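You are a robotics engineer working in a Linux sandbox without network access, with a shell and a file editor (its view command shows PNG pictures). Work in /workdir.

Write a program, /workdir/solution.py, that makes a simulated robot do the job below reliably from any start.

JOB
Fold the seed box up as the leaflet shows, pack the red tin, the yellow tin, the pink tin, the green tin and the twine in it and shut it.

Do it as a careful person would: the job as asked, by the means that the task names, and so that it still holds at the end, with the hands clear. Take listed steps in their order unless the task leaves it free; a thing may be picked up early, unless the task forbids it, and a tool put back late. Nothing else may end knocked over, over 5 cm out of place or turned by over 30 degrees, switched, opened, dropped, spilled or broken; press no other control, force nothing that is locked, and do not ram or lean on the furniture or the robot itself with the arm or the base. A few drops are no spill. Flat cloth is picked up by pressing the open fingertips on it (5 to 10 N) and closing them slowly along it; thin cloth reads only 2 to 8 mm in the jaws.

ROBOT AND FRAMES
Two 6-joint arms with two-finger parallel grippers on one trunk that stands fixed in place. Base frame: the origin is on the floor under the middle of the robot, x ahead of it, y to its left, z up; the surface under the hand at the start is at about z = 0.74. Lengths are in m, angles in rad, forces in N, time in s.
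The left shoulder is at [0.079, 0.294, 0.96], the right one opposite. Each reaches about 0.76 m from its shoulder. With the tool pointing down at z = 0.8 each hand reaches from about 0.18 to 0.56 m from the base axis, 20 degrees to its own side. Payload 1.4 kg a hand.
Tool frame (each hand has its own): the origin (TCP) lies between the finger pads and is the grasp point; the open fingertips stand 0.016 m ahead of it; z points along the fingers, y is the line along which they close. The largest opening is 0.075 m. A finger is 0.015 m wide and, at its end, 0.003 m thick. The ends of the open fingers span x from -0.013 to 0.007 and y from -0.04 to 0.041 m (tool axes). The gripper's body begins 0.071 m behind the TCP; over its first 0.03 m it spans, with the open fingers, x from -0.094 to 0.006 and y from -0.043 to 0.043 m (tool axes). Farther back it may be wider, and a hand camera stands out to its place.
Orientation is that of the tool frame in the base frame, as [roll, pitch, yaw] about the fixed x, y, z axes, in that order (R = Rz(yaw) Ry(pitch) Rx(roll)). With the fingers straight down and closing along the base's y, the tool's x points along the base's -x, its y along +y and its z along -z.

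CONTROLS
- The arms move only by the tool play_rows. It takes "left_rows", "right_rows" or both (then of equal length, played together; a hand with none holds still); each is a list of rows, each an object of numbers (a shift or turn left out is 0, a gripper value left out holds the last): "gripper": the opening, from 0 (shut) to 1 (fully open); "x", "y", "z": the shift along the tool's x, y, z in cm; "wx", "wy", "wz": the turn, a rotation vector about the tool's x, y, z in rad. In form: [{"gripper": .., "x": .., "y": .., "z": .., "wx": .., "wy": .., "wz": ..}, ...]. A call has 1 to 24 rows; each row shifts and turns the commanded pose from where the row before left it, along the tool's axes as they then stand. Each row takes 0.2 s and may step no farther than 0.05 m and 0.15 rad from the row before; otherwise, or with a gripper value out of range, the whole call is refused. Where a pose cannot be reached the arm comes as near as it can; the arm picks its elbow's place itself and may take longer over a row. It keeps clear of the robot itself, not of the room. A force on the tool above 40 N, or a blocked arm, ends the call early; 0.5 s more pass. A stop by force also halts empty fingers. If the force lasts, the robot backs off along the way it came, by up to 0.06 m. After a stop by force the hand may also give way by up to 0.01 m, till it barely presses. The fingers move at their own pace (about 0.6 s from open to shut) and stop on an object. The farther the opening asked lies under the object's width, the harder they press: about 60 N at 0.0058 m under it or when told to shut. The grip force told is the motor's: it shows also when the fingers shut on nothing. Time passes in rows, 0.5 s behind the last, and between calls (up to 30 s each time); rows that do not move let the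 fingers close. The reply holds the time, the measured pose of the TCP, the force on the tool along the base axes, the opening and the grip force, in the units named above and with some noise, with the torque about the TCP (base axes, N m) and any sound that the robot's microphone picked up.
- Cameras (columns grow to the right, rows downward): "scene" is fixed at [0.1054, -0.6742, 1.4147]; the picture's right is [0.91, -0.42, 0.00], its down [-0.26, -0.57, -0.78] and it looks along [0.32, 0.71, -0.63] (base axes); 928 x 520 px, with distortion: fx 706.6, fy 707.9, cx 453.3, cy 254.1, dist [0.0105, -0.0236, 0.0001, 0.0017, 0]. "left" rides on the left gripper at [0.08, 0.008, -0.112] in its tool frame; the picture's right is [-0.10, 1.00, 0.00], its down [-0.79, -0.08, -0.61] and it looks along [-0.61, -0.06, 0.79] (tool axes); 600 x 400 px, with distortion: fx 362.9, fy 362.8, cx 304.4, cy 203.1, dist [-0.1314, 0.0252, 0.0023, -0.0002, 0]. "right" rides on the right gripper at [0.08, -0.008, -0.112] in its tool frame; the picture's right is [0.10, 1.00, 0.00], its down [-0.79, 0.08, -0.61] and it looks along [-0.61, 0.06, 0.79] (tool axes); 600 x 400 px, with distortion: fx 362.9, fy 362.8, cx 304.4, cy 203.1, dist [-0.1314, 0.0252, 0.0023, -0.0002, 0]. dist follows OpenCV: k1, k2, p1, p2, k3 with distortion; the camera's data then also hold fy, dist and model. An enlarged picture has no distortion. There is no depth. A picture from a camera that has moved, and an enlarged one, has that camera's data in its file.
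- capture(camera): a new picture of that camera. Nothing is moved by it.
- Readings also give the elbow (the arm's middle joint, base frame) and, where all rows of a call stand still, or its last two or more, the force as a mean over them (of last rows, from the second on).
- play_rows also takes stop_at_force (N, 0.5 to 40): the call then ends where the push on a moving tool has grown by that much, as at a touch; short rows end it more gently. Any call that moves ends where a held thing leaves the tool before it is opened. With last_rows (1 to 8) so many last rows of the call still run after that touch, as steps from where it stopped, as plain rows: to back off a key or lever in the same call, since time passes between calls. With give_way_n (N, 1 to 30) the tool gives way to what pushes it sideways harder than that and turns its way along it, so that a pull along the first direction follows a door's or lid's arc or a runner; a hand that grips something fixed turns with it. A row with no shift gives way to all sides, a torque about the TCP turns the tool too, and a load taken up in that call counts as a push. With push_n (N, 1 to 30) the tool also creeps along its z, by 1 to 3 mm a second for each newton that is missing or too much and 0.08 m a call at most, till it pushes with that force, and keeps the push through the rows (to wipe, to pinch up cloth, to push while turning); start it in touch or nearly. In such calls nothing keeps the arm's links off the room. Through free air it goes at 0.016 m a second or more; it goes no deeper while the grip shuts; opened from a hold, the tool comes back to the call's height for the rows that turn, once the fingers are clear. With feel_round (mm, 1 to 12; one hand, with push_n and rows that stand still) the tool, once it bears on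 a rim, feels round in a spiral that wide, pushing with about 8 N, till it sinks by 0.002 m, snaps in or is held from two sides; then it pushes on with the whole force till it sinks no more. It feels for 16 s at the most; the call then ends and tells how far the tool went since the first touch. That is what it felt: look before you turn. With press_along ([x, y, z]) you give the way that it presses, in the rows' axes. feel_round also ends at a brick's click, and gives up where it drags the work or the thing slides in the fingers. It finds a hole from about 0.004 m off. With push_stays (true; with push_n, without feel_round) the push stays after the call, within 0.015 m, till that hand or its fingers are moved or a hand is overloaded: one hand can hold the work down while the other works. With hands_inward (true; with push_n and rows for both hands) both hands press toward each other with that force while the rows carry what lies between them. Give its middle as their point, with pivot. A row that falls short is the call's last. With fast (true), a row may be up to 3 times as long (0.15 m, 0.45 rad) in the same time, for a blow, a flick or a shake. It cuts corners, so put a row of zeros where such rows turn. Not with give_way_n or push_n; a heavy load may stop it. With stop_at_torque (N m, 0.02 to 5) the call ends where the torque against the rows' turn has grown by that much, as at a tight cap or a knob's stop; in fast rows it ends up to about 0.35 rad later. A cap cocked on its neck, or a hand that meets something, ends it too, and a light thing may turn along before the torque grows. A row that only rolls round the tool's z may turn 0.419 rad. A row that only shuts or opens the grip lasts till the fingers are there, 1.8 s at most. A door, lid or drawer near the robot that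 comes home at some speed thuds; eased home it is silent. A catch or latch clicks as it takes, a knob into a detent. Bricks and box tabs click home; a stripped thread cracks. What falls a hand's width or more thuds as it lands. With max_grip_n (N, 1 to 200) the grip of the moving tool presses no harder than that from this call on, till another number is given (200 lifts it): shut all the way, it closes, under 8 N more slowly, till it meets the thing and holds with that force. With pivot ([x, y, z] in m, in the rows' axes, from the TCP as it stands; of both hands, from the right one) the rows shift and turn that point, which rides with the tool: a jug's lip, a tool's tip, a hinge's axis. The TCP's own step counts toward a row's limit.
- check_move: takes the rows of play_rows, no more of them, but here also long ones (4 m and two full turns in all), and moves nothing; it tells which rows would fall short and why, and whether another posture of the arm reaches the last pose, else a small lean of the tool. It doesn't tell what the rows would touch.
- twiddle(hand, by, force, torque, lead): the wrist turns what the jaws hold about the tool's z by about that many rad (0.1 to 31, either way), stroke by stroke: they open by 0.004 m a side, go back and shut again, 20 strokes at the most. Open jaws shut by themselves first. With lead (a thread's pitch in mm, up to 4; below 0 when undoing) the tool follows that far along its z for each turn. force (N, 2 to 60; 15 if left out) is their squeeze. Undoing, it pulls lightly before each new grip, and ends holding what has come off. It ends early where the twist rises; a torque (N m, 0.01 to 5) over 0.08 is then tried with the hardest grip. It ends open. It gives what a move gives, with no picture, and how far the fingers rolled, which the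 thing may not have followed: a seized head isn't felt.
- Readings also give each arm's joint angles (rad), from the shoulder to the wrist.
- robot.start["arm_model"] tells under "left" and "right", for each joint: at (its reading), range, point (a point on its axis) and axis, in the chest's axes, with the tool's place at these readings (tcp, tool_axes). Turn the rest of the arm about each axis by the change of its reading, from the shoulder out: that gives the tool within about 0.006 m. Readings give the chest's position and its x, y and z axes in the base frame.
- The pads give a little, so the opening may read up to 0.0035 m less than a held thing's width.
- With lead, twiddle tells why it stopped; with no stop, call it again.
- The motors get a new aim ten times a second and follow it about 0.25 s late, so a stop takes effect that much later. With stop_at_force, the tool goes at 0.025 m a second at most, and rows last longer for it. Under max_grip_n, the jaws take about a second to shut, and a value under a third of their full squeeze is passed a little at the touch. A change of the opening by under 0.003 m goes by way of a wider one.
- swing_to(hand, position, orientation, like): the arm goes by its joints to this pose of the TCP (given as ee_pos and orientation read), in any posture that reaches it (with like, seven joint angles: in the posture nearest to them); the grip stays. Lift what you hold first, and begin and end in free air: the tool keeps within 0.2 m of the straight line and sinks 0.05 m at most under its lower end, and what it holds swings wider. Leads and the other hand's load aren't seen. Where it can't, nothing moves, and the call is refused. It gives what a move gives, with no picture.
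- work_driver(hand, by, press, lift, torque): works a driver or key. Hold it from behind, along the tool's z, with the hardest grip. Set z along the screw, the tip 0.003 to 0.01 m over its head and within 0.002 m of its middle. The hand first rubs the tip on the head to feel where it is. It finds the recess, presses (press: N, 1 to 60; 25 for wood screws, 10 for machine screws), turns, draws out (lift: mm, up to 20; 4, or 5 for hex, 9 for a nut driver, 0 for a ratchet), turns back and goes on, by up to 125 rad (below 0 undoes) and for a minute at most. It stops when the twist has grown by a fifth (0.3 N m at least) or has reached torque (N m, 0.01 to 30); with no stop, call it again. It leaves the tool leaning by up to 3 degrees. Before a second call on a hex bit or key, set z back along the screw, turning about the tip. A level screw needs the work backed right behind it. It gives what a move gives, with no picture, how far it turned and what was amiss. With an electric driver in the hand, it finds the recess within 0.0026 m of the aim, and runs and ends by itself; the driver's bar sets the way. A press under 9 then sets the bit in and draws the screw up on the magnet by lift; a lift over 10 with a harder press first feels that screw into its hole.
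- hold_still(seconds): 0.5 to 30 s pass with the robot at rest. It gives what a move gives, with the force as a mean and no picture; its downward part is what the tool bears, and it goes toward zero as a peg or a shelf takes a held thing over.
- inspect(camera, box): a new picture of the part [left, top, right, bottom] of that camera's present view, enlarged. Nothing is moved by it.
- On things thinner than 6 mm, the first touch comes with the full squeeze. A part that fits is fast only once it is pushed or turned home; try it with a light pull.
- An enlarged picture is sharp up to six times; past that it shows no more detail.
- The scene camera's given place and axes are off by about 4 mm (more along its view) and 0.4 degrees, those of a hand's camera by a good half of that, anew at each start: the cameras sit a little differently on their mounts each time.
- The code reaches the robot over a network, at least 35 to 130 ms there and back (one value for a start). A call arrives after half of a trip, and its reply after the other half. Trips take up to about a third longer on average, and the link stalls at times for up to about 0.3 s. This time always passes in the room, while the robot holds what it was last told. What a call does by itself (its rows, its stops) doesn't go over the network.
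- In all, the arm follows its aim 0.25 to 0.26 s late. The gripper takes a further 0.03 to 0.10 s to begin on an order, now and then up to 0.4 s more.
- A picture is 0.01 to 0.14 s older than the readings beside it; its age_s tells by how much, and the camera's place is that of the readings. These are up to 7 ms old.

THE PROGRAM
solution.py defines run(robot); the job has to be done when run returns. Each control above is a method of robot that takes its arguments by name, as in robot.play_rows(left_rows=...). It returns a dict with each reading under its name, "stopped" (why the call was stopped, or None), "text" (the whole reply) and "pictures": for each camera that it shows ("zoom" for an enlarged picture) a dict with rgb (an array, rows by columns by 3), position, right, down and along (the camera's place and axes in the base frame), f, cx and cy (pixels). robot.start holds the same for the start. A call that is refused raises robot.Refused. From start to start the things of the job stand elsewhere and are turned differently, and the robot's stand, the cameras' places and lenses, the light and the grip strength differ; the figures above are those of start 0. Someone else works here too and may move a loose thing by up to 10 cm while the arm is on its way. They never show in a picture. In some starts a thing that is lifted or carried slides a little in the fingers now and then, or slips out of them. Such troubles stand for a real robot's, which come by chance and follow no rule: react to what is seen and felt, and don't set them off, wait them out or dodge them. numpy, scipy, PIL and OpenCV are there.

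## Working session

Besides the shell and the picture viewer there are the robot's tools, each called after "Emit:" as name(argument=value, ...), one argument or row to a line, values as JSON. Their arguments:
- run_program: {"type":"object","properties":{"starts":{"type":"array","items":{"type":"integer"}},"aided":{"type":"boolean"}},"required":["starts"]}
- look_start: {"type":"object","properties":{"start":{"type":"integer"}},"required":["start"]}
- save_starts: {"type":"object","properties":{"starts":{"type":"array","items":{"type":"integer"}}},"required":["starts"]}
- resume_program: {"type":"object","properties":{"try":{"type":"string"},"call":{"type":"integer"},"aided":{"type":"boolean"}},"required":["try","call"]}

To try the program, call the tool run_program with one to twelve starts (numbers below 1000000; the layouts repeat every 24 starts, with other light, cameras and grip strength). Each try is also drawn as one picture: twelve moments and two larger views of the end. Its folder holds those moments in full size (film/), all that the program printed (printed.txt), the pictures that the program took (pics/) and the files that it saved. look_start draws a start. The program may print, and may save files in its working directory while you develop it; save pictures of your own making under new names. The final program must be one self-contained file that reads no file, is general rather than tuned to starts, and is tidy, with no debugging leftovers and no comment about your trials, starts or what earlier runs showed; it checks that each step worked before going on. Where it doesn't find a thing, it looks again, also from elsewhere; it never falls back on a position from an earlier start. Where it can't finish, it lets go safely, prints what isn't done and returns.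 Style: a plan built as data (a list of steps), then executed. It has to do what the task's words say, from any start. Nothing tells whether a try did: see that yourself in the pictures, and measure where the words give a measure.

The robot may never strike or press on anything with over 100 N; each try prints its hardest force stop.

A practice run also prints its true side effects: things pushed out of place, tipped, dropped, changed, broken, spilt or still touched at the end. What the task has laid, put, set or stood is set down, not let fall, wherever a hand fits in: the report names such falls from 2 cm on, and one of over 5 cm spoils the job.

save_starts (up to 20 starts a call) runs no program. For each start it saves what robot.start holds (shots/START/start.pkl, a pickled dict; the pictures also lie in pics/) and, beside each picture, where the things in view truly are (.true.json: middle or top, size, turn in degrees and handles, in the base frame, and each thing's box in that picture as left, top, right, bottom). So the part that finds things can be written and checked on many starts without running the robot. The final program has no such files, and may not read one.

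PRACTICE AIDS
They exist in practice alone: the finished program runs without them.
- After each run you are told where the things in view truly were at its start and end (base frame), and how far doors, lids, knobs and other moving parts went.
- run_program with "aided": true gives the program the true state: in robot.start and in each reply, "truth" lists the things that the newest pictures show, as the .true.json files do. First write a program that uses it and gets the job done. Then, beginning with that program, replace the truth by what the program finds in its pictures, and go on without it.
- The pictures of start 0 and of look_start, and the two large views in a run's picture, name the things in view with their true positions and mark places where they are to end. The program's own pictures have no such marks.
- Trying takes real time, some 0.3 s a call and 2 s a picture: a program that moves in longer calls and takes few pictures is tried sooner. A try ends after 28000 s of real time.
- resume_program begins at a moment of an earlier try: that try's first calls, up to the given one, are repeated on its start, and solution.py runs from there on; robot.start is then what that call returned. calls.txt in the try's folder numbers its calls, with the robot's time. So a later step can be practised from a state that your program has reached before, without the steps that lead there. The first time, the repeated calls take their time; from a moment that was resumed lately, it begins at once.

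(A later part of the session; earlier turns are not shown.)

```bash
cd /workdir; head -c 29000 dev/job.py
```

```text
def cos_sin(degrees):
    return np.cos(np.radians(degrees)), np.sin(np.radians(degrees))


def direction(degrees):
    return np.array(cos_sin(degrees))


def key_in(F, R, place, point=(0, 0, 16), push=(0, 0, 0), grip=None, **how):
    """The key that puts a point of the tool (mm) at a place (mm) of the frame F; R and push are in that frame too."""
    point = np.array(point) / 1000
    T = F @ pose(R, np.array(place) / 1000 - R @ point)
    return Key(T, None if grip is None else grip / 1000, F[:3, :3] @ push, point, **how)


def on_wall(F, s, flip, pitch, u, v, height=0, sagged=None, **how):
    """The key for fingers that straddle a raised side or ear (frame F) at these flat coordinates, or are a height above that.

    Where the panel has sagged to another frame, the fingers are shifted to meet it."""
    R = np.c_[[0, -s * flip, 0], [0, 0, flip], [-s, 0, 0]] @ ry(np.radians(pitch))
    aside = 0 if sagged is None else 1000 * apply(inverse(F) @ sagged, [s * 0.14, v / 1000, 0])[2]
    return key_in(F, R, (s * (u + height), v, aside), **how)


# What swings up with a crease: each panel, its length (mm) and its share in the bending.
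STRIPS = {'front': (('front', 51.2, 1.0), ('top', 6.4, 0.45), ('inner', 49.8, 0.42)), 
          'back': (('back', 51.2, 1.0), ('lid', 143.2, 0.75), ('flap', 43.5, 0.2)),
          **{f'{end} {part}': ((f'{end} {part}', length, 1.0),) for end in ('far', 'near') for part, length in (('side', 51.5), ('wing', 42))}}
LID_HINGE = np.array([-153.2, 51.2])
# The finger's way behind the lid: angles of back wall and lid, distance from the hinge, opening and lean.
LID_WAY = ((54, 28, 95, 30, 42), (51, 26, 60, 50, 48), (49, 24, 34, 52, 50), (62, 24, 28, 56, 50), (76, 24, 27, 56, 50), (88, 24, 29, 56, 50),
           (90, 30, 40, 62, 50), (90, 38, 51, 68, 47), (90, 47, 57, 75, 44), (90, 55, 58, 75, 42), (90, 60, 58, 75, 41), (90, 60, 58, 75, 41))


class Crease:
    """Keys for a hand that closes across a flat crease: x runs outward over the panel, z up (mm, degrees, N)."""

    def __init__(self, world, name, along, hand, flip, pitch):
        _, point, axis, _ = PANELS[name]
        self.local = pose(np.c_[np.cross(UP, axis), -axis, UP], point + np.abs(axis) * along / 1000)
        self.name, self.along, self.hand, self.flip, self.pitch = name, along, hand, flip, pitch
        self.overlap, self.skew = 12, 0.0
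        self.prise = 34 if name == 'front' else 22
        self.panels, lengths, shares = zip(*STRIPS[name])
        self.lengths, self.shares, self.length = np.array(lengths), np.array(shares), sum(lengths)
        self.follow(world)

    def follow(self, world):
        self.frame = world.box @ self.local
        self.rest = np.array([world.fold[panel] for panel in self.panels])

    def finger(self, side, x, z, opening, lean, push, **how):
        R = ry(-np.radians(lean + self.skew)) @ attitude(-90 * self.flip, self.pitch)
        point = (0.5 + np.clip(self.pitch, -5.5, 5.5), side * self.flip * opening / 2, 16)
        return key_in(self.frame, R, (x, 0, z), point, (push[0], 0, push[1]), **how)

    def outer(self, x, z, opening=75, lean=0, push=(0, 0), **how):
        return self.finger(1, x, z, opening, lean, push, **how)

    def middle(self, x, z, opening=75, lean=0, push=(0, 0), **how):
        return self.finger(0, x, z, opening, lean, push, **how)

    def inner(self, x, z, opening=75, lean=0, push=(0, 0), **how):
        return self.finger(-1, x, z, opening, lean, push, **how)

    def bent(self, angle):
        change = (angle - self.rest[0]) * self.shares
        return self.rest + np.r_[change[0], np.minimum(change[1:], 10)]

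    def touch(self, angles, overlap=0.0):
        """Where a fingertip is that reaches this far past the edge; and the last panel's direction."""
        directions = np.array([cos_sin(a) for a in np.cumsum(angles)])
        c, s = directions[-1]
        return self.lengths @ directions + [1.5 * s, -1.5 * c] - overlap * (directions[-1] if c < 0 else np.array([0, 1])), c, s

    def height(self):
        return self.touch(self.rest)[0][1]

    def arc(self, angle, force, bite=4.5, **how):
        """The outer pad presses square on the panel with this force; where it has little hold, it leans with the panel."""
        angles = self.bent(angle)
        (place, c, s), slope = self.touch(angles, self.overlap), angles.sum()
        lean = np.interp(slope, (self.rest.sum(), 35, 70), (-4, 10 if self.overlap < 6 else 0, 0)) if self.rest.sum() < 30 else 0
        along = np.interp(slope, (20, 60), (bite, 0)) * (force > 0) + 0.2 * force
        opening = np.interp(slope, (40, 70), (75, 35)) if len(angles) > 1 else 75
        return self.outer(*place, opening, lean, force * np.array([-s, c]) - along * np.array([c, s]), grip=opening, **how)

    def approach(self):
        (x, z), _, _ = self.touch(self.rest)
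        return [self.outer(x + 12, z + 45), self.outer(x + 9, max(z - 14, -1.5), lean=-6), self.inner(self.length - 62, 1.5, lean=self.prise)]

    def held(self, angle, slope, force=0, pull=0, **how):
        """The jaws hold the last panel at this slope, with the others at their angle, pushed outward and pulled taut."""
        depth = 18 if self.name == 'front' else 24
        place = self.lengths[:-1].sum() * direction(angle) + (self.lengths[-1] - depth) * direction(slope)
        return self.middle(*place, 3, slope - 90, force * direction(angle - 90) + pull * direction(angle), **how)

    def palm(self, force, sway=0, **how):
        """The hand, pitched along the rolled wall between its fingers, bears on that wall's top with its heel."""
        R = attitude(-90 * self.flip, -27)
        key = key_in(self.frame, R, (-3.2, 0, 17), push=(sway, 0, -force), **how)
        key.point = np.array([-0.094, 0, -0.071])
        return key

    def roll(self, slope, force, **how):
        """The inner fingertip bears down on the inner wall; past level, the outer pad backs the front wall."""
        top = np.interp(slope, (150, 200, 230, 270), (6, 12, 30, 90))
        place = self.touch((90, top, slope - 90 - top), 11)[0] + [np.interp(slope, (170, 200, 215, 245), (0, 9, 8, 0)), 0]
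        lean = np.interp(slope, (200, 260), (-20, 0))
        opening = min(65, (1.5 - place[0]) / cos_sin(lean)[0] + np.interp(slope, (165, 235, 250), (25, 12, 0)))
        return self.inner(*place, opening, lean, (np.interp(slope, (150, 180, 230, 270), (-2, 0, 0, -4)), -force), grip=opening, **how)

    def behind_lid(self, back, lid, reach, opening=0, lean=35, push=(0, 0), off=2, **how):
        """At the back wall's crease: the inner fingertip is behind the lid, so far from its hinge."""
        place = 51.2 * direction(back) + reach * direction(back + lid) + (1.5 + off) * direction(back + lid - 90)
        return self.inner(*place, opening, -lean, push, grip=opening, **how)

    def over_lid(self):
        return [self.behind_lid(*self.rest[:2], reach, 0, 30, off=off) for reach, off in ((200, 0), (175, 22), (130, 18))]

    def on_rim(self, height, force=0, **how):
        """At the front wall's crease: the shut fingers bear on that wall's top from outside."""
        return self.middle(-2.5 + 0.5 * height, 54 + height, 0, -42, (-0.3 * force, -force), grip=0, **how)

    def astride(self, slope, flap, gap=0, height=0, **how):
        """The inner fingertip is on the lid at this slope, and the outer one on the flap at this angle to it, or a gap away."""
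        edge = LID_HINGE + [0, height] + 143.2 * direction(slope)
        on_lid = edge - 30 * direction(slope) + 1.5 * direction(slope + 90)
        x, z = edge + 31 * direction(slope - flap) + (1.5 + gap) * direction(slope - flap + 90) - on_lid
        return self.inner(*on_lid, np.hypot(x, z), np.degrees(np.arctan2(z, x)), grip=np.hypot(x, z), **how)

    def flush(self, slope, force=0, opening=36, lean=3, **how):
        """The inner fingertip presses on the lid till the outer one meets the front wall's top."""
        return self.inner(*LID_HINGE + [0, 1.5] + 113 * direction(slope), opening, lean, (0, -force), grip=opening, **how)

    def fingertip(self, arm):
        return 1000 * apply(inverse(self.frame) @ arm.T, arm.point)[::2]

    def needed(self, arm):
        return (self.frame[:3, :3].T @ arm.needed())[::2]

    def felt(self, arm):
        """The panel's angle by the place of the outer fingertip, and the force with which that presses square on it."""
        tip = self.fingertip(arm)
        angle = min(np.arange(0.0, 180), key=lambda a: np.linalg.norm((self.touch(self.bent(a), self.overlap)[0] - tip) * [1, 0.5]))
        _, c, s = self.touch(self.bent(angle))
        return angle, self.needed(arm) @ [-s, c]


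class Hold:
    """Shut fingers that pin a flat panel to the table."""

    def __init__(self, hand, spot, R):
        self.hand, self.spot, self.R, self.against = hand, spot, R, np.zeros(3)
        self.corner = min(((x, y, 16) for x in (-5, 6) for y in (-2, 2)), key=lambda c: R[2] @ c)

    def key(self, box, height, force=0, **how):
        back = -self.R[:, 2] * height * 0.5 * [1, 1, 0]
        return key_in(box, self.R, np.array([*self.spot, 1.5 + height]) + back, self.corner, force * (0.25 * self.against - UP), grip=0, **how)


# The outline of the blank with its far side up, and where fingertips go beyond it at the walls and at the lid.
BLANK = [(u, v, CELL) for name, (*_, outline) in PANELS.items() if 'far' not in name or 'wing' in name
         for a, b in zip(outline, np.roll(outline, -1, 0)) for u, v in np.linspace(a, b, 6)]
RIMS = {'walls': np.array(BLANK + [(0, 0.21, CELL), (0.115, 0.135, CELL), (0.115, -0.135, CELL)]),
        'wing': np.array([p for p in BLANK if p[1] < 0.08] + [(0, 0.13, CELL), (0.16, -0.215, CELL)]),
        'flap': np.array([p for p in BLANK if p[1] < 0.08 and abs(p[0]) < 0.1] + [(0, 0.13, CELL)] + [(u, -0.338, CELL) for u in (-0.04, 0, 0.04)])}
LEANS = [rz(np.radians(bearing)) @ ry(np.radians(lean)) @ attitude(spin) for lean in (35, 20, 48) for bearing in range(0, 360, 30) for spin in range(0, 360, 90)]


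CARRY = 60
CORNERS = [np.array([u, v, CARD / 2]) for u in (-0.055, 0.055) for v in (-0.032, 0.02)]
TIN_RIM = np.array([[0.018 * c, 0.018 * s, 0.004] for c, s in map(cos_sin, range(0, 360, 45))])
MIDDLE = np.array([0, -0.006, CARD / 2])
PITCHES = (20, 28, 36, 12, 44, 52)


def grasp(foot, bearing, pitch, height=0, **how):
    """The key for fingers round a thing that stands at this foot, or so many mm above it."""
    return key_in(np.eye(4), attitude(bearing, pitch), 1000 * foot + [0, 0, 14 + height], (0, 0, 8), **how)


class Cramped(Trouble):
    """There is no stance for a piece of work."""


class Job:
    def __init__(self, robot):
        self.robot, self.hands, self.world = robot, Hands(robot), World()
        self.router = Router(self.hands, self.world)
        self.eyes = Eyes(robot, self.hands, self.world, self.router)
        self.hold, self.work, self.touched, self.setbacks = None, 'walls', (), 0

    def look(self, hand, expected=None, back=True):
        self.eyes.look(hand, expected, back)

    def move(self, hand, *keys, **options):
        self.hands.move({hand: list(keys)}, **options)
        if DEV: rep(self, hand)

    def whim(self):
        """A cost by chance, so that a step that has gone wrong is tried in another way."""
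        return 0.003 * self.setbacks * self.eyes.chance.random()

    def sweep(self, hand, keys):
        """How much room (m) a hand has along its keys, from its joints' ends and from the room; and what it sweeps."""
        arm, shapes, room = self.hands[hand], [], 1.0
        for key in keys:
            q, reach = arm.joints(key.T)
            if reach < 0.03:
                return -1.0, None
            shapes.append(balls(arm, q, OPEN if key.grip is None else key.grip))
            room = min(room, reach / 10, self.world.gap_to_room(shapes[-1]) + 0.005, gap_to_robot(balls(arm, q, OPEN, as_read=True)))
        return room, tuple(np.concatenate(part) for part in zip(*shapes))

    def holds(self, hand, spots, states, leans):
        """The ways in which a hand can pin the box, with the room that each leaves, its cost and its shape."""
        arm, box, found = self.hands[hand], self.world.box, []
        frames = [self.world.frames(**state) for state in states]
        for (*spot, cost), (rank, R) in product(spots, enumerate(leans)):
            hold = Hold(hand, spot, R)
            q, reach = arm.joints(hold.key(box, 0).T)
            if reach > 0.05 and arm.joints(hold.key(box, 70).T)[1] > 0.03:
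                shape = balls(arm, q, 0.0)
                room = min(reach / 10, self.world.gap_to_room(shape) + 0.005)
                if room > 0.008:
                    high = shape[0][:, 2] - shape[1] > TABLE + 0.022
                    room = min([room] + [self.world.gap_to_box((shape[0][high], shape[1][high]), f) + 0.005 for f in frames])
                    found.append((room, cost + self.whim() + 0.002 * rank / len(leans) + 0.025 * (1 - arm.share(q, -20 * UP, TIP, 0.0)), hold, shape))
        return [f for f in found if f[0] > 0.008]

    def arrange(self, options, spots, states, leans=LEANS):
        """Of the options (cost, hand, keys, stance) the stance with most room, and the other hand's hold to go with it."""
        ranked = []
        for cost, hand, keys, stance in options:
            (room, swept), cost = self.sweep(hand, keys), cost + self.whim()
            if room > 0.003:
                ranked.append((min(room, 0.02) - cost, room, cost, hand, swept, stance))
        best, holds = (-1.0, None, None), {}
        for score, room, cost, hand, swept, stance in sorted(ranked, key=lambda r: -r[0]):
            if score <= best[0]:
                break
            if not spots:
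                return stance, None
            if hand not in holds:
                holds[hand] = self.holds(other_hand(hand), spots, states, leans)
            for hold_room, hold_cost, hold, shape in sorted(holds[hand], key=lambda h: h[1]):
                least = min(room, hold_room, 0.02)
                if least - cost - hold_cost > best[0]:
                    arm, first = self.hands[hold.hand], tuple(part[:len(shape[1])] for part in swept)
                    least = min(least, gap_between_arms(shape, swept))
                    if least > 0.002:
                        least = min(least, gap_between_arms(balls(arm, arm.joints(hold.key(self.world.box, 70).T)[0], 0.0), first))
                    if least > 0.002 and least - cost - hold_cost > best[0]:
                        best = (least - cost - hold_cost, stance, hold)
        if best[1] is None:
            raise Cramped('the hands cannot get at the box where it lies')
        if DEV: print('arrange', round(best[0], 4), best[1] if isinstance(best[1], tuple) else [vars(best[1])[k] for k in ('hand', 'along', 'flip', 'pitch')], best[2].spot)
        return best[1:]

    def open_to(self, hand, opening):
        arm = self.hands[hand]
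        if abs(arm.width - opening / 1000) > 0.004:
            self.hands.move({hand: [Key(arm.goal, opening / 1000, rest=3)]}, max_grip_n=200)

    def descend(self, hand, key, *before):
        """Comes down to a key, slowly at the end and with the joints' friction worked off just above it."""
        def above(height, speed):
            return Key(pose(key.T[:3, :3], key.T[:3, 3] + height * UP), key.grip, point=key.point, speed=speed)
        self.hands.move({hand: [*before, above(0.02, 0.12), above(0.006, 0.04)]})
        self.hands.settle([hand])
        self.move(hand, above(0, 0.015))

    def pin(self, hold, force):
        box, hand = self.world.box, hold.hand
        self.hands.move({hand: [hold.key(box, 20, speed=0.1), hold.key(box, 6, speed=0.04)]}, max_grip_n=200)
        self.hands.settle([hand], within=0.002, tries=2)
        self.move(hand, hold.key(box, 0, speed=0.015), hold.key(box, 0, 3, rest=1), hold.key(box, 0, force / 2), hold.key(box, 0, force, rest=1))
        self.hold = hold, box

    def unpin(self):
        if self.hold:
            hold, box = self.hold
            self.hands.move({hold.hand: [hold.key(box, 0, 8), hold.key(box, 0, rest=1), hold.key(box, 70, speed=0.08)]})
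            self.hold = None

    def lift_edge(self, crease, strength):
        """Pinches the panel's edge, with the inner finger on the card before the crease, and rolls the hand inward."""
        hand, arm, length, press = crease.hand, self.hands[crease.hand], crease.length, strength * np.array([-6, -16])
        self.engage(crease)
        for _ in range(3):
            self.move(hand, crease.middle(length - 37.5, 0, 75, -2, press, rest=2))
            miss = np.degrees(np.arcsin(crease.flip * arm.T[2, 1])) + 2 - crease.skew
            crease.skew = np.clip(crease.skew + miss, -6, 6)
            if DEV: print('level', round(miss, 1))
            if abs(miss) < 1:
                break
        self.move(hand, crease.middle(length - 36, 0, 72, -2, press, grip=0, rest=2), max_grip_n=7 * strength)
        for leans, squeeze, share in [((-2, 0), 10, 1), ((2, 4), 13, 1), ((12, 22), 13, 0.85)] + [((28, crease.prise), 14, 1)] * (crease.prise > 22):
            opening = arm.width * 1000 + 1
            keys = [crease.inner(length - opening, 1.5, opening, lean, share * press, speed=0.1) for lean in leans]
            self.move(hand, *keys, max_grip_n=squeeze * strength, loose=True)
        self.wait((7 if crease.prise > 22 else 2) * strength ** 5)
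        if DEV: rep(self, hand)
        x, opening = length - opening, arm.width * 1000
        self.move(hand, crease.inner(x, 1.5, opening, 8, press * [0, 0.4], grip=opening, speed=0.1), loose=True)
        self.move(hand, crease.inner(x, 1.5, 75, 4, (0, -2), grip=75, rest=2), crease.outer(length + 12, 45, speed=0.1), max_grip_n=200)
        panel = crease.panels[-1]
        self.look(hand, {panel: 8})
        self.world.fold[panel] = max(self.world.fold[panel], 5)
        crease.follow(self.world)

    def engage(self, crease, depth=10):
        """Brings the outer pad against the panel's edge, with the fingertip on the table where that edge is low."""
        (x, z), _, _ = crease.touch(crease.rest)
        height, press = (-1.5, -4.5) if z < depth + 2 else (z - depth, 0)
        crease.overlap = z - height
        self.descend(crease.hand, crease.outer(x + 9, height, lean=-6, grip=75), crease.outer(x + 12, z + 30))
        self.move(crease.hand, crease.outer(x + 9, height, lean=-6, push=(0, 2.2 * press), rest=int(press < 0)),
                  crease.outer(x, height, lean=-6, push=(-2, press), speed=0.03), crease.outer(x, height, lean=-6, push=(press - 2, press), rest=int(press < 0)))

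    def bend(self, crease, peak, strength):
        """Pushes a panel over toward the peak angle, step by step, with as much force as it turns out to need."""
        hand, angle, force, pace = crease.hand, crease.rest[0], 1.5 * strength, 19 if len(crease.rest) == 1 else 14
        bite = min(np.clip(-0.85 * self.hands[other_hand(hand)].needed()[2] - 6.5, 4.5, 8.5), 3 + 6 * strength)
        self.engage(crease)
        if angle < 20:
            self.move(hand, *[crease.arc(angle + a, f * strength, bite, speed=0.045) for a, f in ((0.5, 0.5), (4, 1.5), (12, 3.5), (24, 5))])
            angle, force = angle + 22, 5 * strength
        for _ in range(18):
            if angle > peak - 3:
                break
            self.move(hand, crease.arc(min(angle + pace, peak + 6), force, 0.8 * bite, speed=0.06))
            before, (angle, needed) = angle, crease.felt(self.hands[hand])
            stalled = angle < before + 3
            if stalled and force > 10 * strength:
                break
            force = np.clip(max(needed, stalled * (force + strength)), 0, 10.5 * strength)
        self.wait(8 if angle > 100 else 2)
        back = max(angle - 65, 0.35 * angle)
        x, z = crease.touch(crease.bent(back))[0]
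        self.move(hand, *[crease.arc(a, 0, speed=0.08) for a in np.linspace(angle, back, 5)[1:]], crease.outer(x + 10, z + 35, grip=75, speed=0.1))

    def check_grip(self, crease):
        if not 0.0008 < self.hands[crease.hand].width < 0.008:
            self.open_to(crease.hand, 60)
            self.world.fold.update(dict.fromkeys(crease.panels, 3.0))
            raise Trouble(f'the {crease.panels[-1]} is not in the jaws')

    def creases(self, name, alongs, pitches=(0, 15, -15, 30, -30), flips=(1, -1)):
        """The ways to work at a crease, with a cost that favours the first place and the first pitch."""
        return [(abs(along - alongs[0]) * 4e-5 + abs(pitch - pitches[0]) * 3e-4, Crease(self.world, name, along, hand, flip, pitch))
                for along, hand, flip, pitch in product(alongs, HANDS, flips, pitches)]

    def get_at(self, creases, keys, spots, states, force=20):
        """Chooses among the ways to work at a crease, brings that hand to its first key, and pins the box with the other."""
        crease, hold = self.arrange([(cost, c.hand, keys(c), c) for cost, c in creases], spots, states)
        self.touched, hold.against = [name for name in crease.panels if name != 'top'], crease.local[:3, 0]
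        self.open_to(hold.hand, 0)
        self.open_to(crease.hand, 75)
        self.router.go(**{hold.hand: hold.key(self.world.box, 70).T, crease.hand: keys(crease)[0].T})
        self.look(crease.hand)
        self.pin(hold, force)
        return crease

    def raise_panel(self, name, alongs, spots, peak, enough):
        crease = self.get_at(self.creases(name, alongs), lambda c: c.approach() + [c.arc(a, 0) for a in (45, 90, peak + 5)],
                             spots, [{name: 90}])
        for attempt in range(6):
            crease.follow(self.world)
            if crease.rest[0] > enough:
                break
            if attempt > 2 and not 7 <= crease.rest[0] < 50:
                raise Trouble(f'the {name} does not come up')
            if crease.rest[0] < 7:
                self.lift_edge(crease, 1 + 0.05 * attempt)
            self.bend(crease, peak, 1.0)
            self.look(crease.hand, {name: enough})
        else:
            raise Trouble(f'the {name} does not stay up')
        self.unpin()

    def wait(self, seconds):
        self.hands.take(self.robot.hold_still(seconds=seconds))

    def withdraw(self):
        """Lets go of the card and lifts both hands clear of it, the one that pins it last."""
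        order = ('left', 'right') if self.hold and self.hold[0].hand == 'right' else ('right', 'left')
        self.hold = None
        for hand, arm in zip(order, map(self.hands.arm.get, order)):
            _, v, height = apply(inverse(self.world.box), arm.tip)
            behind_lid = hand == 'right' and 'lid' in self.touched and v < -0.02 and 0.02 < height < 0.22
            if height < 0.1 or behind_lid or 0.0015 < arm.width < 0.065 and height < 0.16:
                grip = min(arm.width + 0.02, OPEN) if arm.width > 0.0015 else None
                with suppress(Trouble):
                    self.hands.move({hand: [Key(arm.T, grip, push=arm.push / 2), Key(arm.T, rest=2)]}, max_grip_n=200)
                inward, away = np.array([SHOULDER[hand] - arm.tip, unit(arm.tip - self.hands[other_hand(hand)].tip)]) * [1, 1, 0]
                for shift in [-0.1 * self.world.box[:3, 1]] * int(behind_lid) + [0 * UP, 0.05 * inward, 0.1 * inward, 0.03 * away, [0.03, 0, 0]]:
                    with suppress(Trouble):
                        self.hands.move({hand: [Key(pose(arm.T[:3, :3], arm.T[:3, 3] + max(0.1 - height, 0.04) * UP + shift), speed=0.08)]})
                        break

    def recover(self):
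        """Takes the hands off, finds out how the box now lies, and slides it back if it has strayed."""
        self.withdraw()
        if self.world.goods:
            self.router.go(right=None, left=None)
            with suppress(Moved):
                self.look('left', {name: self.world.fold[name] for name in self.touched}, back=False)
            if self.world.fold['far side'] > 45 and not self.world.shut():
                with suppress(Moved):
                    self.place(self.work, 0.004 if self.setbacks < 2 else 0.001)

    def leave(self):
        """Takes both hands off the work and parks them."""
        with suppress(Trouble, self.robot.Refused):
            self.withdraw()
            self.router.go(left=None, right=None)

    def survey(self):
        self.eyes.survey()

    def place(self, work, gain=0.002):
        """Slides the box to where there is room for the work on its walls, wing or flap, near the middle of both arms' reach.

        After repeated setbacks that middle is drawn by chance, so that the arms come at the box in other postures."""
        def merit(box):
            now, later = (np.clip(self.world.room_on_table(apply(box, RIMS[w])), least, 0.009) for w, least in ((work, -1), ('flap', -0.005)))
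            return now + 0.2 * later - np.abs(np.r_[box[:2, 3], yaw_of(box)] - ideal) @ [0.3, 0.02, 0.03] - max(0.365 - box[0, 3], 0)
        self.work, ideal = work, [0.375, 0.085, 0] + (self.setbacks > 1) * self.eyes.chance.uniform([-0.01, -0.03, -0.1], [0.01, 0.1, 0.2])
        places = product(np.arange(0.345, 0.4, 0.005), np.arange(0, 0.33, 0.01), np.radians(np.arange(-15, 16, 3)))
        goal = max((box_frame(*place) for place in places), key=merit)
        if DEV: print('place', (1000 * goal[:2, 3]).round(), np.degrees(yaw_of(goal)).round(), 'room', round(1000 * self.world.room_on_table(apply(goal, RIMS[work]))), 'gain', round(1000 * (merit(goal) - merit(self.world.box)), 1))
        if merit(goal) > merit(self.world.box) + gain:
            with suppress(Cramped):
                self.drag(goal)

    def drag(self, goal):
        """Slides the box to another place by its raised far side."""
        start, self.touched = self.world.box, ['far side']

        def key(box, stance, height=0, meet=True, **how):
            _, flip, pitch, lean, along = stance
            F, sagged = (panel_frames(box, {'far side': np.radians(a)})['far side'] for a in (lean, self.world.fold['far side']))
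            return on_wall(F, 1, flip, pitch, 126, along, height, sagged if meet else None, **how)
        options, lid = [], {name: F for name, F in self.world.frames().items() if name in ('lid', 'flap', 'far wing')}
        for stance in product(HANDS, (1, -1), (0, 15, -15, 30, -30), (self.world.fold['far side'], 90), (0, 35)):
            keys, arm = [key(box, stance, height, grip=40) for box in (start, goal) for height in (0, 55)], self.hands[stance[0]]
            if min(self.world.gap_to_box(balls(arm, arm.joints(k.T)[0], 0.04), lid) for k in keys[:2]) > 0.008:
                options.append((abs(stance[2]) * 2e-4 + (stance[3] + stance[4]) * 1e-4, stance[0], keys, stance))
        stance, _ = self.arrange(options, [], [])
        hand = stance[0]
        self.open_to(hand, 40)
        self.router.go(**{hand: key(start, stance, 55).T, other_hand(hand): None})
        self.look(hand)
        start = self.world.box
        self.move(hand, key(start, stance, 25, speed=0.1), key(start, stance, speed=0.06))
        self.hands.settle([hand], within=0.002, tries=2)
        self.move(hand, key(start, stance, meet=False, grip=0, speed=0.04, rest=5), max_grip_n=30)
        aside = moved(start, (0, 0.035, 0))
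        if self.world.snagged() and self.world.room_on_table(apply(aside, [p for p in BLANK if p[1] > 0])) > 0.004:
            with suppress(Trouble):
                self.move(hand, key(aside, stance, meet=False, speed=0.07))
        self.move(hand, key(goal, stance, meet=False, speed=0.07))
        self.hands.settle([hand], within=0.002, tries=2)
        self.world.box = goal
        self.move(hand, key(goal, stance, grip=40, rest=2), key(goal, stance, 55, speed=0.1), max_grip_n=200)
        self.look(hand, {'far side': self.world.fold['far side']}, back=False)

    def side(self, name):
        sign = 1 if name == 'far side' else -1
        spots = [(sign * u, v, abs(u - 30) * 2e-5 + abs(v) * 5e-5) for u in (-20, 10, 40, 65) for v in (-100, -50, -30, 30, 50, 100)]
        self.raise_panel(name, (0, 25, -25), spots, 145, 75)

    def ear(self, name):
        """Grips an ear from above and twists it in, well past square."""
        side = PANELS[name][0]
        s, t = (1 if 'far' in name else -1), (1 if 'front' in name else -1)

        def key(stance, angle, height=0, meet=False, **how):
            _, flip, pitch, lean = stance
            sagged = self.world.frames()[name] if meet else None
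            return on_wall(self.world.frames(**{name: angle, side: lean})[name], s, flip, pitch, 130, t * 118, height, sagged, **how)
        options, start = [], np.clip(self.world.fold[name], 20, 85)
        for stance in product(HANDS, (1, -1), (0, 15, -15, 30, -30), (82, 90)):
            keys = [key(stance, a, grip=10) for a in (60, 100, 152)] + [key(stance, a, h, a < 90, grip=60) for a in (start, 90) for h in (0, 50)]
            options.append((abs(stance[2]) * 2e-4 + (stance[3] - 82) * 2e-4, stan
```

```bash
cd /workdir; tail -c +29001 dev/job.py
```

```text
ce[0], keys, stance))
        spots = [(u, v, (350 - np.hypot(u - 96 * s, v - 73 * t)) * 1e-5) for u in (-60, 0, 60) for v in (-250, -180, 160)]
        stance, hold = self.arrange(options, spots, [{}])
        hand, self.touched = stance[0], [side, name]
        self.open_to(hold.hand, 0)
        self.open_to(hand, 60)
        self.router.go(**{hold.hand: hold.key(self.world.box, 70).T, hand: key(stance, start, 50, True).T})
        self.look(hand)
        self.pin(hold, 12)
        self.move(hand, key(stance, start, 30, True, speed=0.1), key(stance, start, 0, True, speed=0.06))
        self.hands.settle([hand], within=0.003, tries=1)
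        self.move(hand, key(stance, start, grip=0, speed=0.04, rest=5), max_grip_n=15)
        self.move(hand, *[key(stance, a, speed=0.3) for a in np.linspace(start, 152, 9)[1:]])
        self.wait(6)
        if DEV: rep(self, hand)
        self.move(hand, *[key(stance, a, speed=0.3) for a in np.linspace(152, 90, 5)[1:]])
        self.move(hand, key(stance, 90, grip=30, rest=2), key(stance, 90, 50, speed=0.1), max_grip_n=200)
        self.look(hand, {side: self.world.fold[side], name: 88}, back=False)
        self.unpin()
        if self.world.fold[name] < 80:
            raise Trouble(f'the {name} does not stay in')

    def front(self):
        """Raises the front wall, and breaks the inner wall's crease with that wall in the jaws."""
        spots = [(u, v, abs(u) * 2e-5 + abs(v + 20) * 4e-5) for u in (-30, 0, 30) for v in (-50, -35, -20)]
        crease = self.get_at(self.creases('front', (0, 15, -15), (15, 22, 9, 30, 0, -15)),
                             lambda c: c.approach() + [c.arc(20, 0), c.arc(45, 0), c.held(0, 90), c.held(98, 118)], spots, [{'front': 90}])
        hand = crease.hand
        for attempt in range(7):
            crease.follow(self.world)
            if crease.rest[2] > 20 and crease.rest[0] > 35:
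                break
            if crease.rest[0] < 9:
                if attempt > 3:
                    raise Trouble('the front wall does not lift')
                if crease.height() < 6:
                    self.lift_edge(crease, 1 + 0.07 * attempt)
                self.bend(crease, 45, 0.45)
                expected = {'front': 18, 'inner': crease.rest[2]}
            else:
                self.engage(crease, 18)
                self.move(hand, *[crease.arc(a, f, speed=0.06) for a, f in zip(np.linspace(crease.rest[0], 46, 4)[1:], (0.7, 1.4, 2))])
                (x, z), _, _ = crease.touch(crease.bent(46), 18)
                slope = crease.bent(46).sum() + 2
                self.move(hand, crease.outer(x, z, 20, slope - 88, (-2, 1), grip=20), crease.held(46, slope, -2, grip=0, rest=4), max_grip_n=50)
                self.check_grip(crease)
                self.move(hand, *[crease.held(*k, speed=0.06) for k in ((40, slope, 3), (30, 68, 4.5), (15, 70, 5), (0, 75, 6), (0, 90, 7))])
                self.move(hand, *[crease.held(*k, speed=0.08) for k in ((15, 80, 2), (38, 85, -1), (60, 97, -3), (80, 108, -4), (98, 118, -5))])
                self.wait(2)
                self.move(hand, crease.held(80, 108, -2, speed=0.08), crease.held(58, 95, speed=0.08))
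                self.move(hand, crease.held(58, 95, grip=65, rest=2), crease.middle(45, 125, 65, -10, speed=0.1), max_grip_n=200)
                expected = {'front': 50, 'inner': 36}
            self.look(hand, expected)
        else:
            raise Trouble('the front wall does not rise')
        self.unpin()

    def roll(self):
        """Rolls the inner wall over the ears, pinches it to the front wall and presses it down till its tabs click."""
        def behind(c, share, **how):
            angles = c.rest + share * ((90, 6, max(56, c.rest[1:].sum())) - c.rest)
            place = c.touch(angles, 12)[0] + [3 - 2 * share, 0]
            return c.inner(*place, 65, -20, 4.5 * share * direction(angles.sum() + 90), grip=65, **how)

        def approach(c):
            x, z = c.touch(c.rest)[0]
            if curled:
                return [c.outer(62, 75, 75, -20, grip=75), c.outer(50, 30, 75, -20, speed=0.1)]
            return [c.inner(x + 20, z + 25, 65, -20, grip=65), c.inner(x + 12, z - 12, 65, -20, speed=0.1)]

        def upright(c):
            if curled:
                keys = [c.outer(*45 * direction(a - 2), 75, -20, (-f, 0), speed=0.06) for a, f in zip(np.linspace(c.rest[0], 90, 5), (0, 1, 2, 3, 4))]
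                return keys + [c.outer(1.5, 45, 50, -20, (-4, 0), grip=50, rest=2)]
            return [behind(c, share, speed=0.06) for share in np.linspace(0, 1, 5)]
        curled = self.world.fold['top'] + self.world.fold['inner'] > 80
        if self.world.fold['front'] > 84 and self.world.fold['inner'] > 75:
            return
        creases = [c for flip in (1, -1) for c in self.creases('front', (-55 * flip, -40 * flip), (0,), (flip,))]
        spots = [(u, v, abs(u) * 2e-5 + abs(v + 20) * 4e-5) for u in (-30, 0, 30) for v in (-50, -35, -20)]
        crease = self.get_at(creases, lambda c: approach(c) + [c.roll(s, 0) for s in (150, 200, 270)] + [c.palm(0), c.middle(-3.5, 75)], spots, [{'front': 90}], 10)
        crease.follow(self.world)
        hand, arm = crease.hand, self.hands[crease.hand]
        self.move(hand, *approach(crease))
        self.hands.settle([hand], within=0.003, tries=1)
        self.move(hand, *upright(crease))
        slope, force = 185 if curled else 152, 7
        for _ in range(16):
            self.move(hand, crease.roll(slope + 18, force, speed=0.05, rest=1), max_grip_n=50, loose=True)
            x, z = crease.fingertip(arm)
            slope, force = np.degrees(np.arctan2(z - 57, x + 3)) % 360, np.clip(-arm.needed()[2] + 1, 7, 19)
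            if slope > 213:
                break
        else:
            raise Trouble('the inner wall does not go over the ears')
        keys = [crease.roll(s, 14, speed=0.1, rest=rest) for s, rest in ((245, 0), (258, 0), (270, 10))]
        for key in keys:
            key.grip = 0
        self.hands.heard = ''
        self.move(hand, *keys, loose=True)
        for _ in range(5):
            if self.seat(crease):
                break
        self.move(hand, crease.palm(26, grip=18, rest=4), max_grip_n=12, loose=True)
        self.move(hand, crease.palm(3, grip=45, rest=2), crease.middle(-3.5, 75, speed=0.1), max_grip_n=200, loose=True)
        if 'click' not in self.hands.heard:
            self.world.fold.update(front=52, top=27, inner=70)
            raise Trouble('the tabs do not click into their slots')
        self.world.fold.update({name: 90 for name in PANELS if 'side' in name or name.endswith('ear')}, top=88)
        self.look(hand, {'front': 89, 'inner': 92}, back=False)
        self.unpin()
        if self.world.fold['front'] < 84 or self.world.fold['inner'] < 75:
            raise Trouble('the front wall does not hold')

    def seat(self, crease):
        """Pinches the rolled wall flat, presses on its top and eases the pinch; tells whether the tabs have clicked."""
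        move = partial(self.move, crease.hand, loose=True)
        move(crease.middle(-3.5, 17, 10, push=(0, -3), grip=0, speed=0.06, rest=6), max_grip_n=55)
        opening = 1000 * self.hands[crease.hand].width + 3
        move(crease.middle(1.5 - opening / 2, 17, opening, push=(0, -4), grip=opening, rest=3))
        move(crease.palm(4, speed=0.05, rest=1), crease.palm(10, rest=1), crease.palm(18, rest=1), crease.palm(26, rest=4))
        for squeeze in (35, 0) * 3:
            if 'click' in self.hands.heard:
                return True
            if squeeze:
                move(crease.palm(27, grip=0, rest=7), max_grip_n=squeeze)
            else:
                move(*[crease.palm(27, sway, grip=14, rest=2) for sway in (4, -4, 4, -4, 0)])
        if 'click' not in self.hands.heard:
            move(crease.palm(3, grip=14, rest=2))
        return 'click' in self.hands.heard

    def wing(self, name):
        sign = 1 if 'far' in name else -1
        spots = [(sign * u, v, abs(u - 30) * 2e-5 + abs(v + 215) * 5e-5) for u in (-20, 10, 40) for v in (-255, -240, -185, -165, -145)]
        self.raise_panel(name, (-215, -200, -230), spots, 168, 87)

    def flap(self):
        """Lifts the lid by its flap, takes the flap in the jaws and lays the lid down again under it."""
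        def top(c):
            return max(min(48 - 0.74 * c.rest[1], 45), c.rest[0] + 5)
        spots = [(u, v, abs(u) * 2e-5 + abs(v + 50) * 8e-5) for u in (-30, 0, 30) for v in (-50, -35, -20, 10)]
        crease = self.get_at(self.creases('back', (0, 25, -25)),
                             lambda c: c.approach() + [c.arc(20, 0), c.arc(top(c), 0), c.held(56, 70), c.held(64, 68), c.held(9, 95), c.held(9, 122)],
                             spots, [{'back': 60}])
        hand = crease.hand
        for attempt in range(6):
            crease.follow(self.world)
            if crease.rest[2] > 50:
                break
            if crease.height() < 22:
                if attempt and crease.height() < 6:
                    self.lift_edge(crease, 1.0)
                self.bend(crease, 32, 0.25)
                expected = {'back': 4, 'lid': 4}
            else:
                self.engage(crease, 18)
                keys, angles = [], crease.bent(top(crease))
                for angle, force, crease.overlap in zip(np.linspace(crease.rest[0], angles[0], 5)[1:], (0.3, 0.5, 0.7, 0.8), (18, 20, 24, 28)):
                    keys.append(crease.arc(angle, force, 3.5, speed=0.09))
                self.move(hand, *keys)
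                (x, z), _, _ = crease.touch(angles, 24)
                angle, slope = angles[0] + 0.74 * angles[1], min(angles.sum(), 70)
                self.move(hand, crease.outer(x, z, 20, slope - 90, (-1, 0.5), grip=20), crease.held(angle, slope, -1, grip=0, rest=4), max_grip_n=50)
                self.check_grip(crease)
                self.move(hand, crease.held(56, 64, -1, 4, speed=0.08), crease.held(63, 68, -1.5, 8, speed=0.08, rest=8))
                way_down = (56, 68, 0, 3), (48, 70, 0.5), (38, 75, 1), (26, 80, 1.5), (16, 88, 1.5), (10, 100, 2), (9, 122, 2)
                self.move(hand, *[crease.held(*k, speed=0.1) for k in way_down])
                self.wait(3)
                self.move(hand, *[crease.held(*k, speed=0.1) for k in ((14, 110, 1), (22, 92, 0))])
                key = crease.held(22, 92, grip=50, rest=2)
                self.move(hand, key, Key(pose(key.T[:3, :3], key.T[:3, 3] + 0.06 * UP), speed=0.1), max_grip_n=200)
                expected = {'back': 15, 'lid': 8, 'flap': 62}
            self.look(hand, expected)
        else:
            raise Trouble('the flap does not stay up')
        self.unpin()

    def grasp_room(self, hand, name, foot, bearing, pitch, opening):
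        """The room (m) that a hand has when it comes down round a thing that stands at this foot."""
        arm, frames = self.hands[hand], self.world.frames()
        (q, reach), (_, above) = (arm.joints(grasp(foot, bearing, pitch, height).T) for height in (0, CARRY))
        if min(reach, above) < 0.03:
            return -1.0
        centres, radii = shape = balls(arm, q, opening / 1000)
        others = np.array([place for other, place in self.world.feet().items() if other != name])
        beside, over = cdist(centres[:, :2], others[:, :2]) - 0.0215, centres[:, 2:] - others[:, 2] - 0.022
        goods = np.min(np.hypot(np.maximum(beside, 0), np.maximum(over, 0)) - radii[:, None])
        del frames['floor']
        return min(reach / 10, goods + 0.003, self.world.gap_to_room(shape, picking=True), self.world.gap_to_box(shape, frames) + 0.002,
                   gap_to_robot(balls(arm, q, opening / 1000, as_read=True)) + 0.002)

    def plan_carry(self, name, spots, pitches):
        """The hand, its bearing and pitch at the thing and at its new place, and that place; None if there is no way."""
        foot, best = self.world.feet()[name], (0.0, None)

        def stance(hand, foot, pitch, opening):
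            natural = np.degrees(np.arctan2(*(foot - SHOULDER[hand])[1::-1]))
            return max((min(self.grasp_room(hand, name, foot, natural + turn, pitch, opening), 0.008) - 1e-5 * abs(turn) - self.whim() / 3, natural + turn, pitch)
                       for turn in range(-90, 91, 15))
        for hand, pitch in product(HANDS, pitches):
            room, *take = stance(hand, foot, pitch, 60)
            for rank, place in enumerate(spots):
                cost = 2e-4 * rank + 2e-5 * abs(pitch - 20)
                if room - cost > best[0]:
                    there, *put = stance(hand, apply(self.world.box, place), pitch, 44)
                    best = max(best, (min(room, there) - cost, (hand, take, put, place)), key=lambda b: b[0])
        if DEV: print('carry', name, round(1000 * best[0], 1), best[1] and f'{best[1][0]} {np.round(best[1][1])} {np.round(best[1][2])} {1000 * best[1][3][:2]}')
        return best[1] if best[0] > 0.003 else None

    def carry_over(self, hand, start, end):
        """Takes a held thing from over one place to over another, as low as the box allows; both are (foot, bearing, pitch)."""
        arm, frames, ways = self.hands[hand], self.world.frames(), []
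        gate = apply(self.world.box, [0.15, 0.01, 0])
        for rise, feet in product((12, 30, 50, 70), ([start[0], end[0]], [start[0], gate, end[0]])):
            lengths = np.r_[0, np.cumsum(np.linalg.norm(np.diff(feet, axis=0), axis=1))]
            keys, room = [], 0.014
            for length in np.linspace(0, lengths[-1], 3 + int(lengths[-1] / 0.03))[1:]:
                foot = np.array([np.interp(length, lengths, part) for part in np.transpose(feet)])
                height = CARRY + rise * min(1, length / 0.03, (lengths[-1] - length) / 0.03)
                keys.append(grasp(foot, np.interp(length, lengths[[0, -1]], (start[1], end[1])), start[2], height, speed=0.15))
                q, reach = arm.joints(keys[-1].T)
                hand_shape, thing = balls(arm, q, arm.width), (foot + height / 1000 * UP + TIN_RIM, 0.004)
                room = min(room, reach / 2, self.world.gap_to_box(hand_shape, frames), self.world.gap_to_box(thing, frames), self.world.gap_to_room(hand_shape))
            ways.append((room - 5e-5 * rise - 0.005 * lengths[-1], keys))
        if DEV: print('way', [round(1000 * w[0]) for w in ways])
        self.move(hand, *max(ways, key=lambda way: way[0])[1])

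    def pick_up(self, hand, name, foot, *stance):
        self.router.go(**{hand: grasp(foot, *stance, CARRY).T})
        self.move(hand, grasp(foot, *stance, 45, grip=60, speed=0.08), grasp(foot, *stance, 24, speed=0.05))
        self.hands.settle([hand], within=0.0015, tries=2)
        self.move(hand, grasp(foot, *stance, 5, speed=0.04))
        self.hands.settle([hand], within=0.0015, tries=1)
        self.move(hand, grasp(foot, *stance, speed=0.02))
        self.move(hand, grasp(foot, *stance, grip=0, rest=6), max_grip_n=40)
        if abs(self.hands[hand].width + 0.001 - GOODS[name][1]) > 0.004:
            raise Trouble(f'the {name} is not in the fingers')
        self.move(hand, grasp(foot, *stance, 15, speed=0.04), grasp(foot, *stance, CARRY, speed=0.08))

    def lower(self, hand, foot, *stance):
        self.move(hand, grasp(foot, *stance, 28, speed=0.06))
        self.hands.settle([hand], within=0.002, tries=1)
        self.move(hand, grasp(foot, *stance, 6, speed=0.04), grasp(foot, *stance, -1, speed=0.02), grasp(foot, *stance, -1, push=(0, 0, -3), rest=2))

    def release(self, hand, foot, *stance):
        self.move(hand, grasp(foot, *stance, -1, push=(0, 0, -1), grip=50, rest=3), grasp(foot, *stance, 25, speed=0.05),
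                  grasp(foot, *stance, CARRY + 10, speed=0.1), grasp(foot, *stance, CARRY + 10, grip=75, rest=2), max_grip_n=200)

    def put_back(self, hand, name, foot, take, put):
        """Sets a thing that is still held down where it was taken; one that has slipped out is expected below the hand."""
        arm = self.hands[hand]
        middle = apply(arm.T, [0, 0, 0.008])
        here = np.r_[middle[:2], foot[2]]
        if arm.width < 0.03 or self.hands.reading[hand + '_finger_force'] < 10:
            self.world.goods[name] = here
            return
        if middle[2] < foot[2] + CARRY / 1000:
            self.hands.travel(hand, [arm.joints(grasp(here, *put, CARRY).T)[0]])
        self.router.go(**{other_hand(hand): None})
        self.carry_over(hand, (here, *put), (foot, *take))
        self.lower(hand, foot, *take)
        self.release(hand, foot, *take)

    def carry(self, name, hand, take, put, place):
        """Looks closely at a thing, picks it up, looks at the box and sets the thing down in it."""
        before = self.world.feet()[name]
        self.open_to(hand, 75)
        self.router.go(**{other_hand(hand): None})
        foot = self.world.goods[name] = self.eyes.sight(hand, name, before, take[0])
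        self.world.packed.pop(name, None)
        if np.linalg.norm(foot - before) > 0.012:
            raise Moved(f'the {name} has shifted')
        self.pick_up(hand, name, foot, *take)
        try:
            self.carry_over(hand, (foot, *take), (apply(self.world.box, place), *put))
            self.hands.settle([hand], within=0.003, tries=1)
            fit = self.eyes.track(hand, [], False, most=1)
            if fit:
                self.eyes.accept(fit)
            else:
                self.look(other_hand(hand), back=False)
            target = apply(self.world.box, place)
            self.lower(hand, target, *put)
        except Trouble:
            self.put_back(hand, name, foot, take, put)
            raise
        self.world.goods[name] = target
        self.release(hand, target, *put)
        self.world.goods[name] = self.eyes.sight(hand, name, target, put[0])
        place = apply(inverse(self.world.box), self.world.goods[name])
        if abs(place[0]) > 0.066 or not -0.048 < place[1] < 0.034:
            raise Trouble(f'the {name} is not well inside the box')
        self.world.packed[name] = place

    def pack(self, name):
        """Brings a thing to a free corner of the box, by way of its middle if need be; the last one stays there."""
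        self.touched = []
        taken = np.array([place for other, place in self.world.packed.items() if other != name] + [np.ones(3)])
        corners = [place for place in CORNERS if cdist([place], taken).min() > 0.035]
        plan = corners and self.plan_carry(name, corners, PITCHES)
        if not plan:
            plan = self.plan_carry(name, [MIDDLE], PITCHES)
            if plan and corners:
                self.carry(name, *plan)
                plan = self.plan_carry(name, corners, PITCHES)
        if not plan:
            raise Trouble(f'the hands cannot bring the {name} into the box')
        self.carry(name, *plan)

    def shut(self):
        """One hand pushes the lid over and backs the box; the other straddles the lid's front edge and leads the flap in."""
        self.touched = ['back', 'lid', 'flap']
        if self.world.shut():
            return
        rear, _ = self.arrange([(cost, c.hand, c.over_lid() + [c.behind_lid(*k) for k in LID_WAY[::2]], c)
                                for cost, c in self.creases('back', (0, 25, -25)) if c.hand == 'right'], [], [])
        fore, _ = self.arrange([(cost, c.hand, [c.on_rim(0), c.on_rim(70), c.astride(40, 62, 10, 30), c.astride(14, 108), c.flush(0)], c)
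                                for cost, c in self.creases('front', (0, 25, -25)) if c.hand == 'left'], [], [])
        for hand in HANDS:
            self.open_to(hand, 0)
        self.router.go(left=fore.on_rim(70).T, right=rear.over_lid()[0].T)
        self.look('right')
        for crease in (rear, fore):
            crease.follow(self.world)
        self.swing_lid(rear, fore)
        self.tuck_flap(rear, fore)
        self.wait(5)
        self.look('left', {'back': 90, 'lid': 90}, back=False)
        if not self.world.shut():
            raise Trouble('the lid does not stay shut')

    def swing_lid(self, rear, fore):
        """Pins the front wall and pushes the lid over, low down, so that the back wall stands before the wings come in."""
        self.move('left', fore.on_rim(20, speed=0.1), fore.on_rim(6, speed=0.04))
        self.hands.settle(['left'], within=0.002, tries=2)
        self.move('left', fore.on_rim(-1, speed=0.015), fore.on_rim(-1, 3, rest=1), fore.on_rim(-1, 6), fore.on_rim(-1, 12, rest=1))
        start = rear.rest[:2]
        self.move('right', *rear.over_lid(), *[rear.behind_lid(*start + s * ((56, 34) - start), 130, speed=0.08) for s in np.linspace(0, 1, 5)])
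        push = np.array([-1, -0.5])
        for k in LID_WAY:
            self.move('right', rear.behind_lid(*k, push, speed=0.06), loose=True)
            push = np.clip(0.3 * push + 0.7 * rear.needed(self.hands['right']), (-6, -4), (0, 1.5))
        square = direction(240)
        self.move('right', rear.behind_lid(*LID_WAY[-1], np.clip(push @ square, 1, 4) * direction(255), rest=1), loose=True)
        self.move('left', fore.on_rim(-1, 5), fore.on_rim(0, rest=1), fore.on_rim(20, speed=0.08), fore.middle(70, 110, 0, -35), fore.astride(40, 62, 10, 50))
        self.world.fold['back'] = 90
        self.look('left', {'lid': 55, 'flap': self.world.fold['flap']})
        if self.world.fold['back'] + self.world.fold['lid'] < 120:
            raise Trouble('the lid has sprung back')
        for crease in (rear, fore):
            crease.follow(self.world)

    def tuck_flap(self, rear, fore):
        """Holds the lid down with one finger, bends the flap in with the other, and presses the lid flush with the front wall."""
        move, left = partial(self.move, loose=True), self.hands['left']
        slope, flap = 90 - self.world.fold['lid'], self.world.fold['flap']
        (x, z), (c, s) = rear.fingertip(self.hands['right']), cos_sin(44)
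        opening = np.clip((1.5 - x) / c, 30, 75)

        def backing(height, force, down=0, off=0, **how):
            return rear.outer(1.5 + off, height, opening, -44, (-force, -down), grip=opening, **how)
        move('right', backing(z - opening * s, 0.7, -self.hands['right'].push[2], rest=2))
        move('left', fore.astride(slope, flap, 10, 8, speed=0.08))
        self.hands.settle(['left'], within=0.002, tries=2)
        move('left', *[fore.astride(s, flap, 10, push=(0, -f), speed=0.04) for s, f in zip(np.linspace(slope, 26, 4), (0, 0.5, 1, 1.5))])
        move('right', backing(43, 1, speed=0.04, rest=1))
        snap(self, 0.16)
        for deepest, most in ((108, 5), (114, 6.5), (120, 8)):
            down, needed = 1.5, 0
            for s, f, least in [(26, flap, 0), (25, 80, 0.8), (24, 95, 1.5)] + [(23, deepest, 2.2)] * 2 + [(19, deepest, 2.2)] + [(14, deepest - 3, 2.2)] * 2:
                force = np.clip(0.85 * needed, least, most)
                self.hands.move({'left': [fore.astride(s, f, push=(-force, -down), speed=0.03, rest=1)], 'right': [backing(43, force + 1)]}, loose=True)
                needed, down = -fore.needed(left)[0] * (f > 90), np.clip(0.3 - left.needed()[2], 1, down + 1.2)
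                rep(self, 'left'); rep(self, 'right')
            if (left.tip - apply(left.goal, TIP))[2] < 0.0045:
                break
            self.hands.move({'left': [fore.astride(24, 95, push=(-1, -1), speed=0.04), fore.astride(26, flap, 6, push=(0, -1), rest=2)],
                             'right': [backing(43, 1)]}, loose=True)
        else:
            raise Trouble('the flap does not go in')
        snap(self, 0.16)
        self.hands.move({'left': [fore.astride(13, 92, 1, push=(0, -down), speed=0.06), fore.flush(12, down, 42, -12, speed=0.08), fore.flush(9, down, 40, rest=1)],
                         'right': [backing(43, 1.5)]}, loose=True)
        rep(self, 'left'); rep(self, 'right')
        for s, force in ((4, 4), (0, 6), (0, 9)):
            move('left', fore.flush(s, force, speed=0.04, rest=2))
        snap(self, 0.16)
        self.wait(4)
        self.hands.move({'left': [fore.flush(0, 3), fore.flush(0, rest=1), fore.middle(-22, 125, speed=0.06)],
                         'right': [backing(43, 0, rest=1), backing(50, 0, off=14), backing(110, 0, off=34)]}, loose=True)
```

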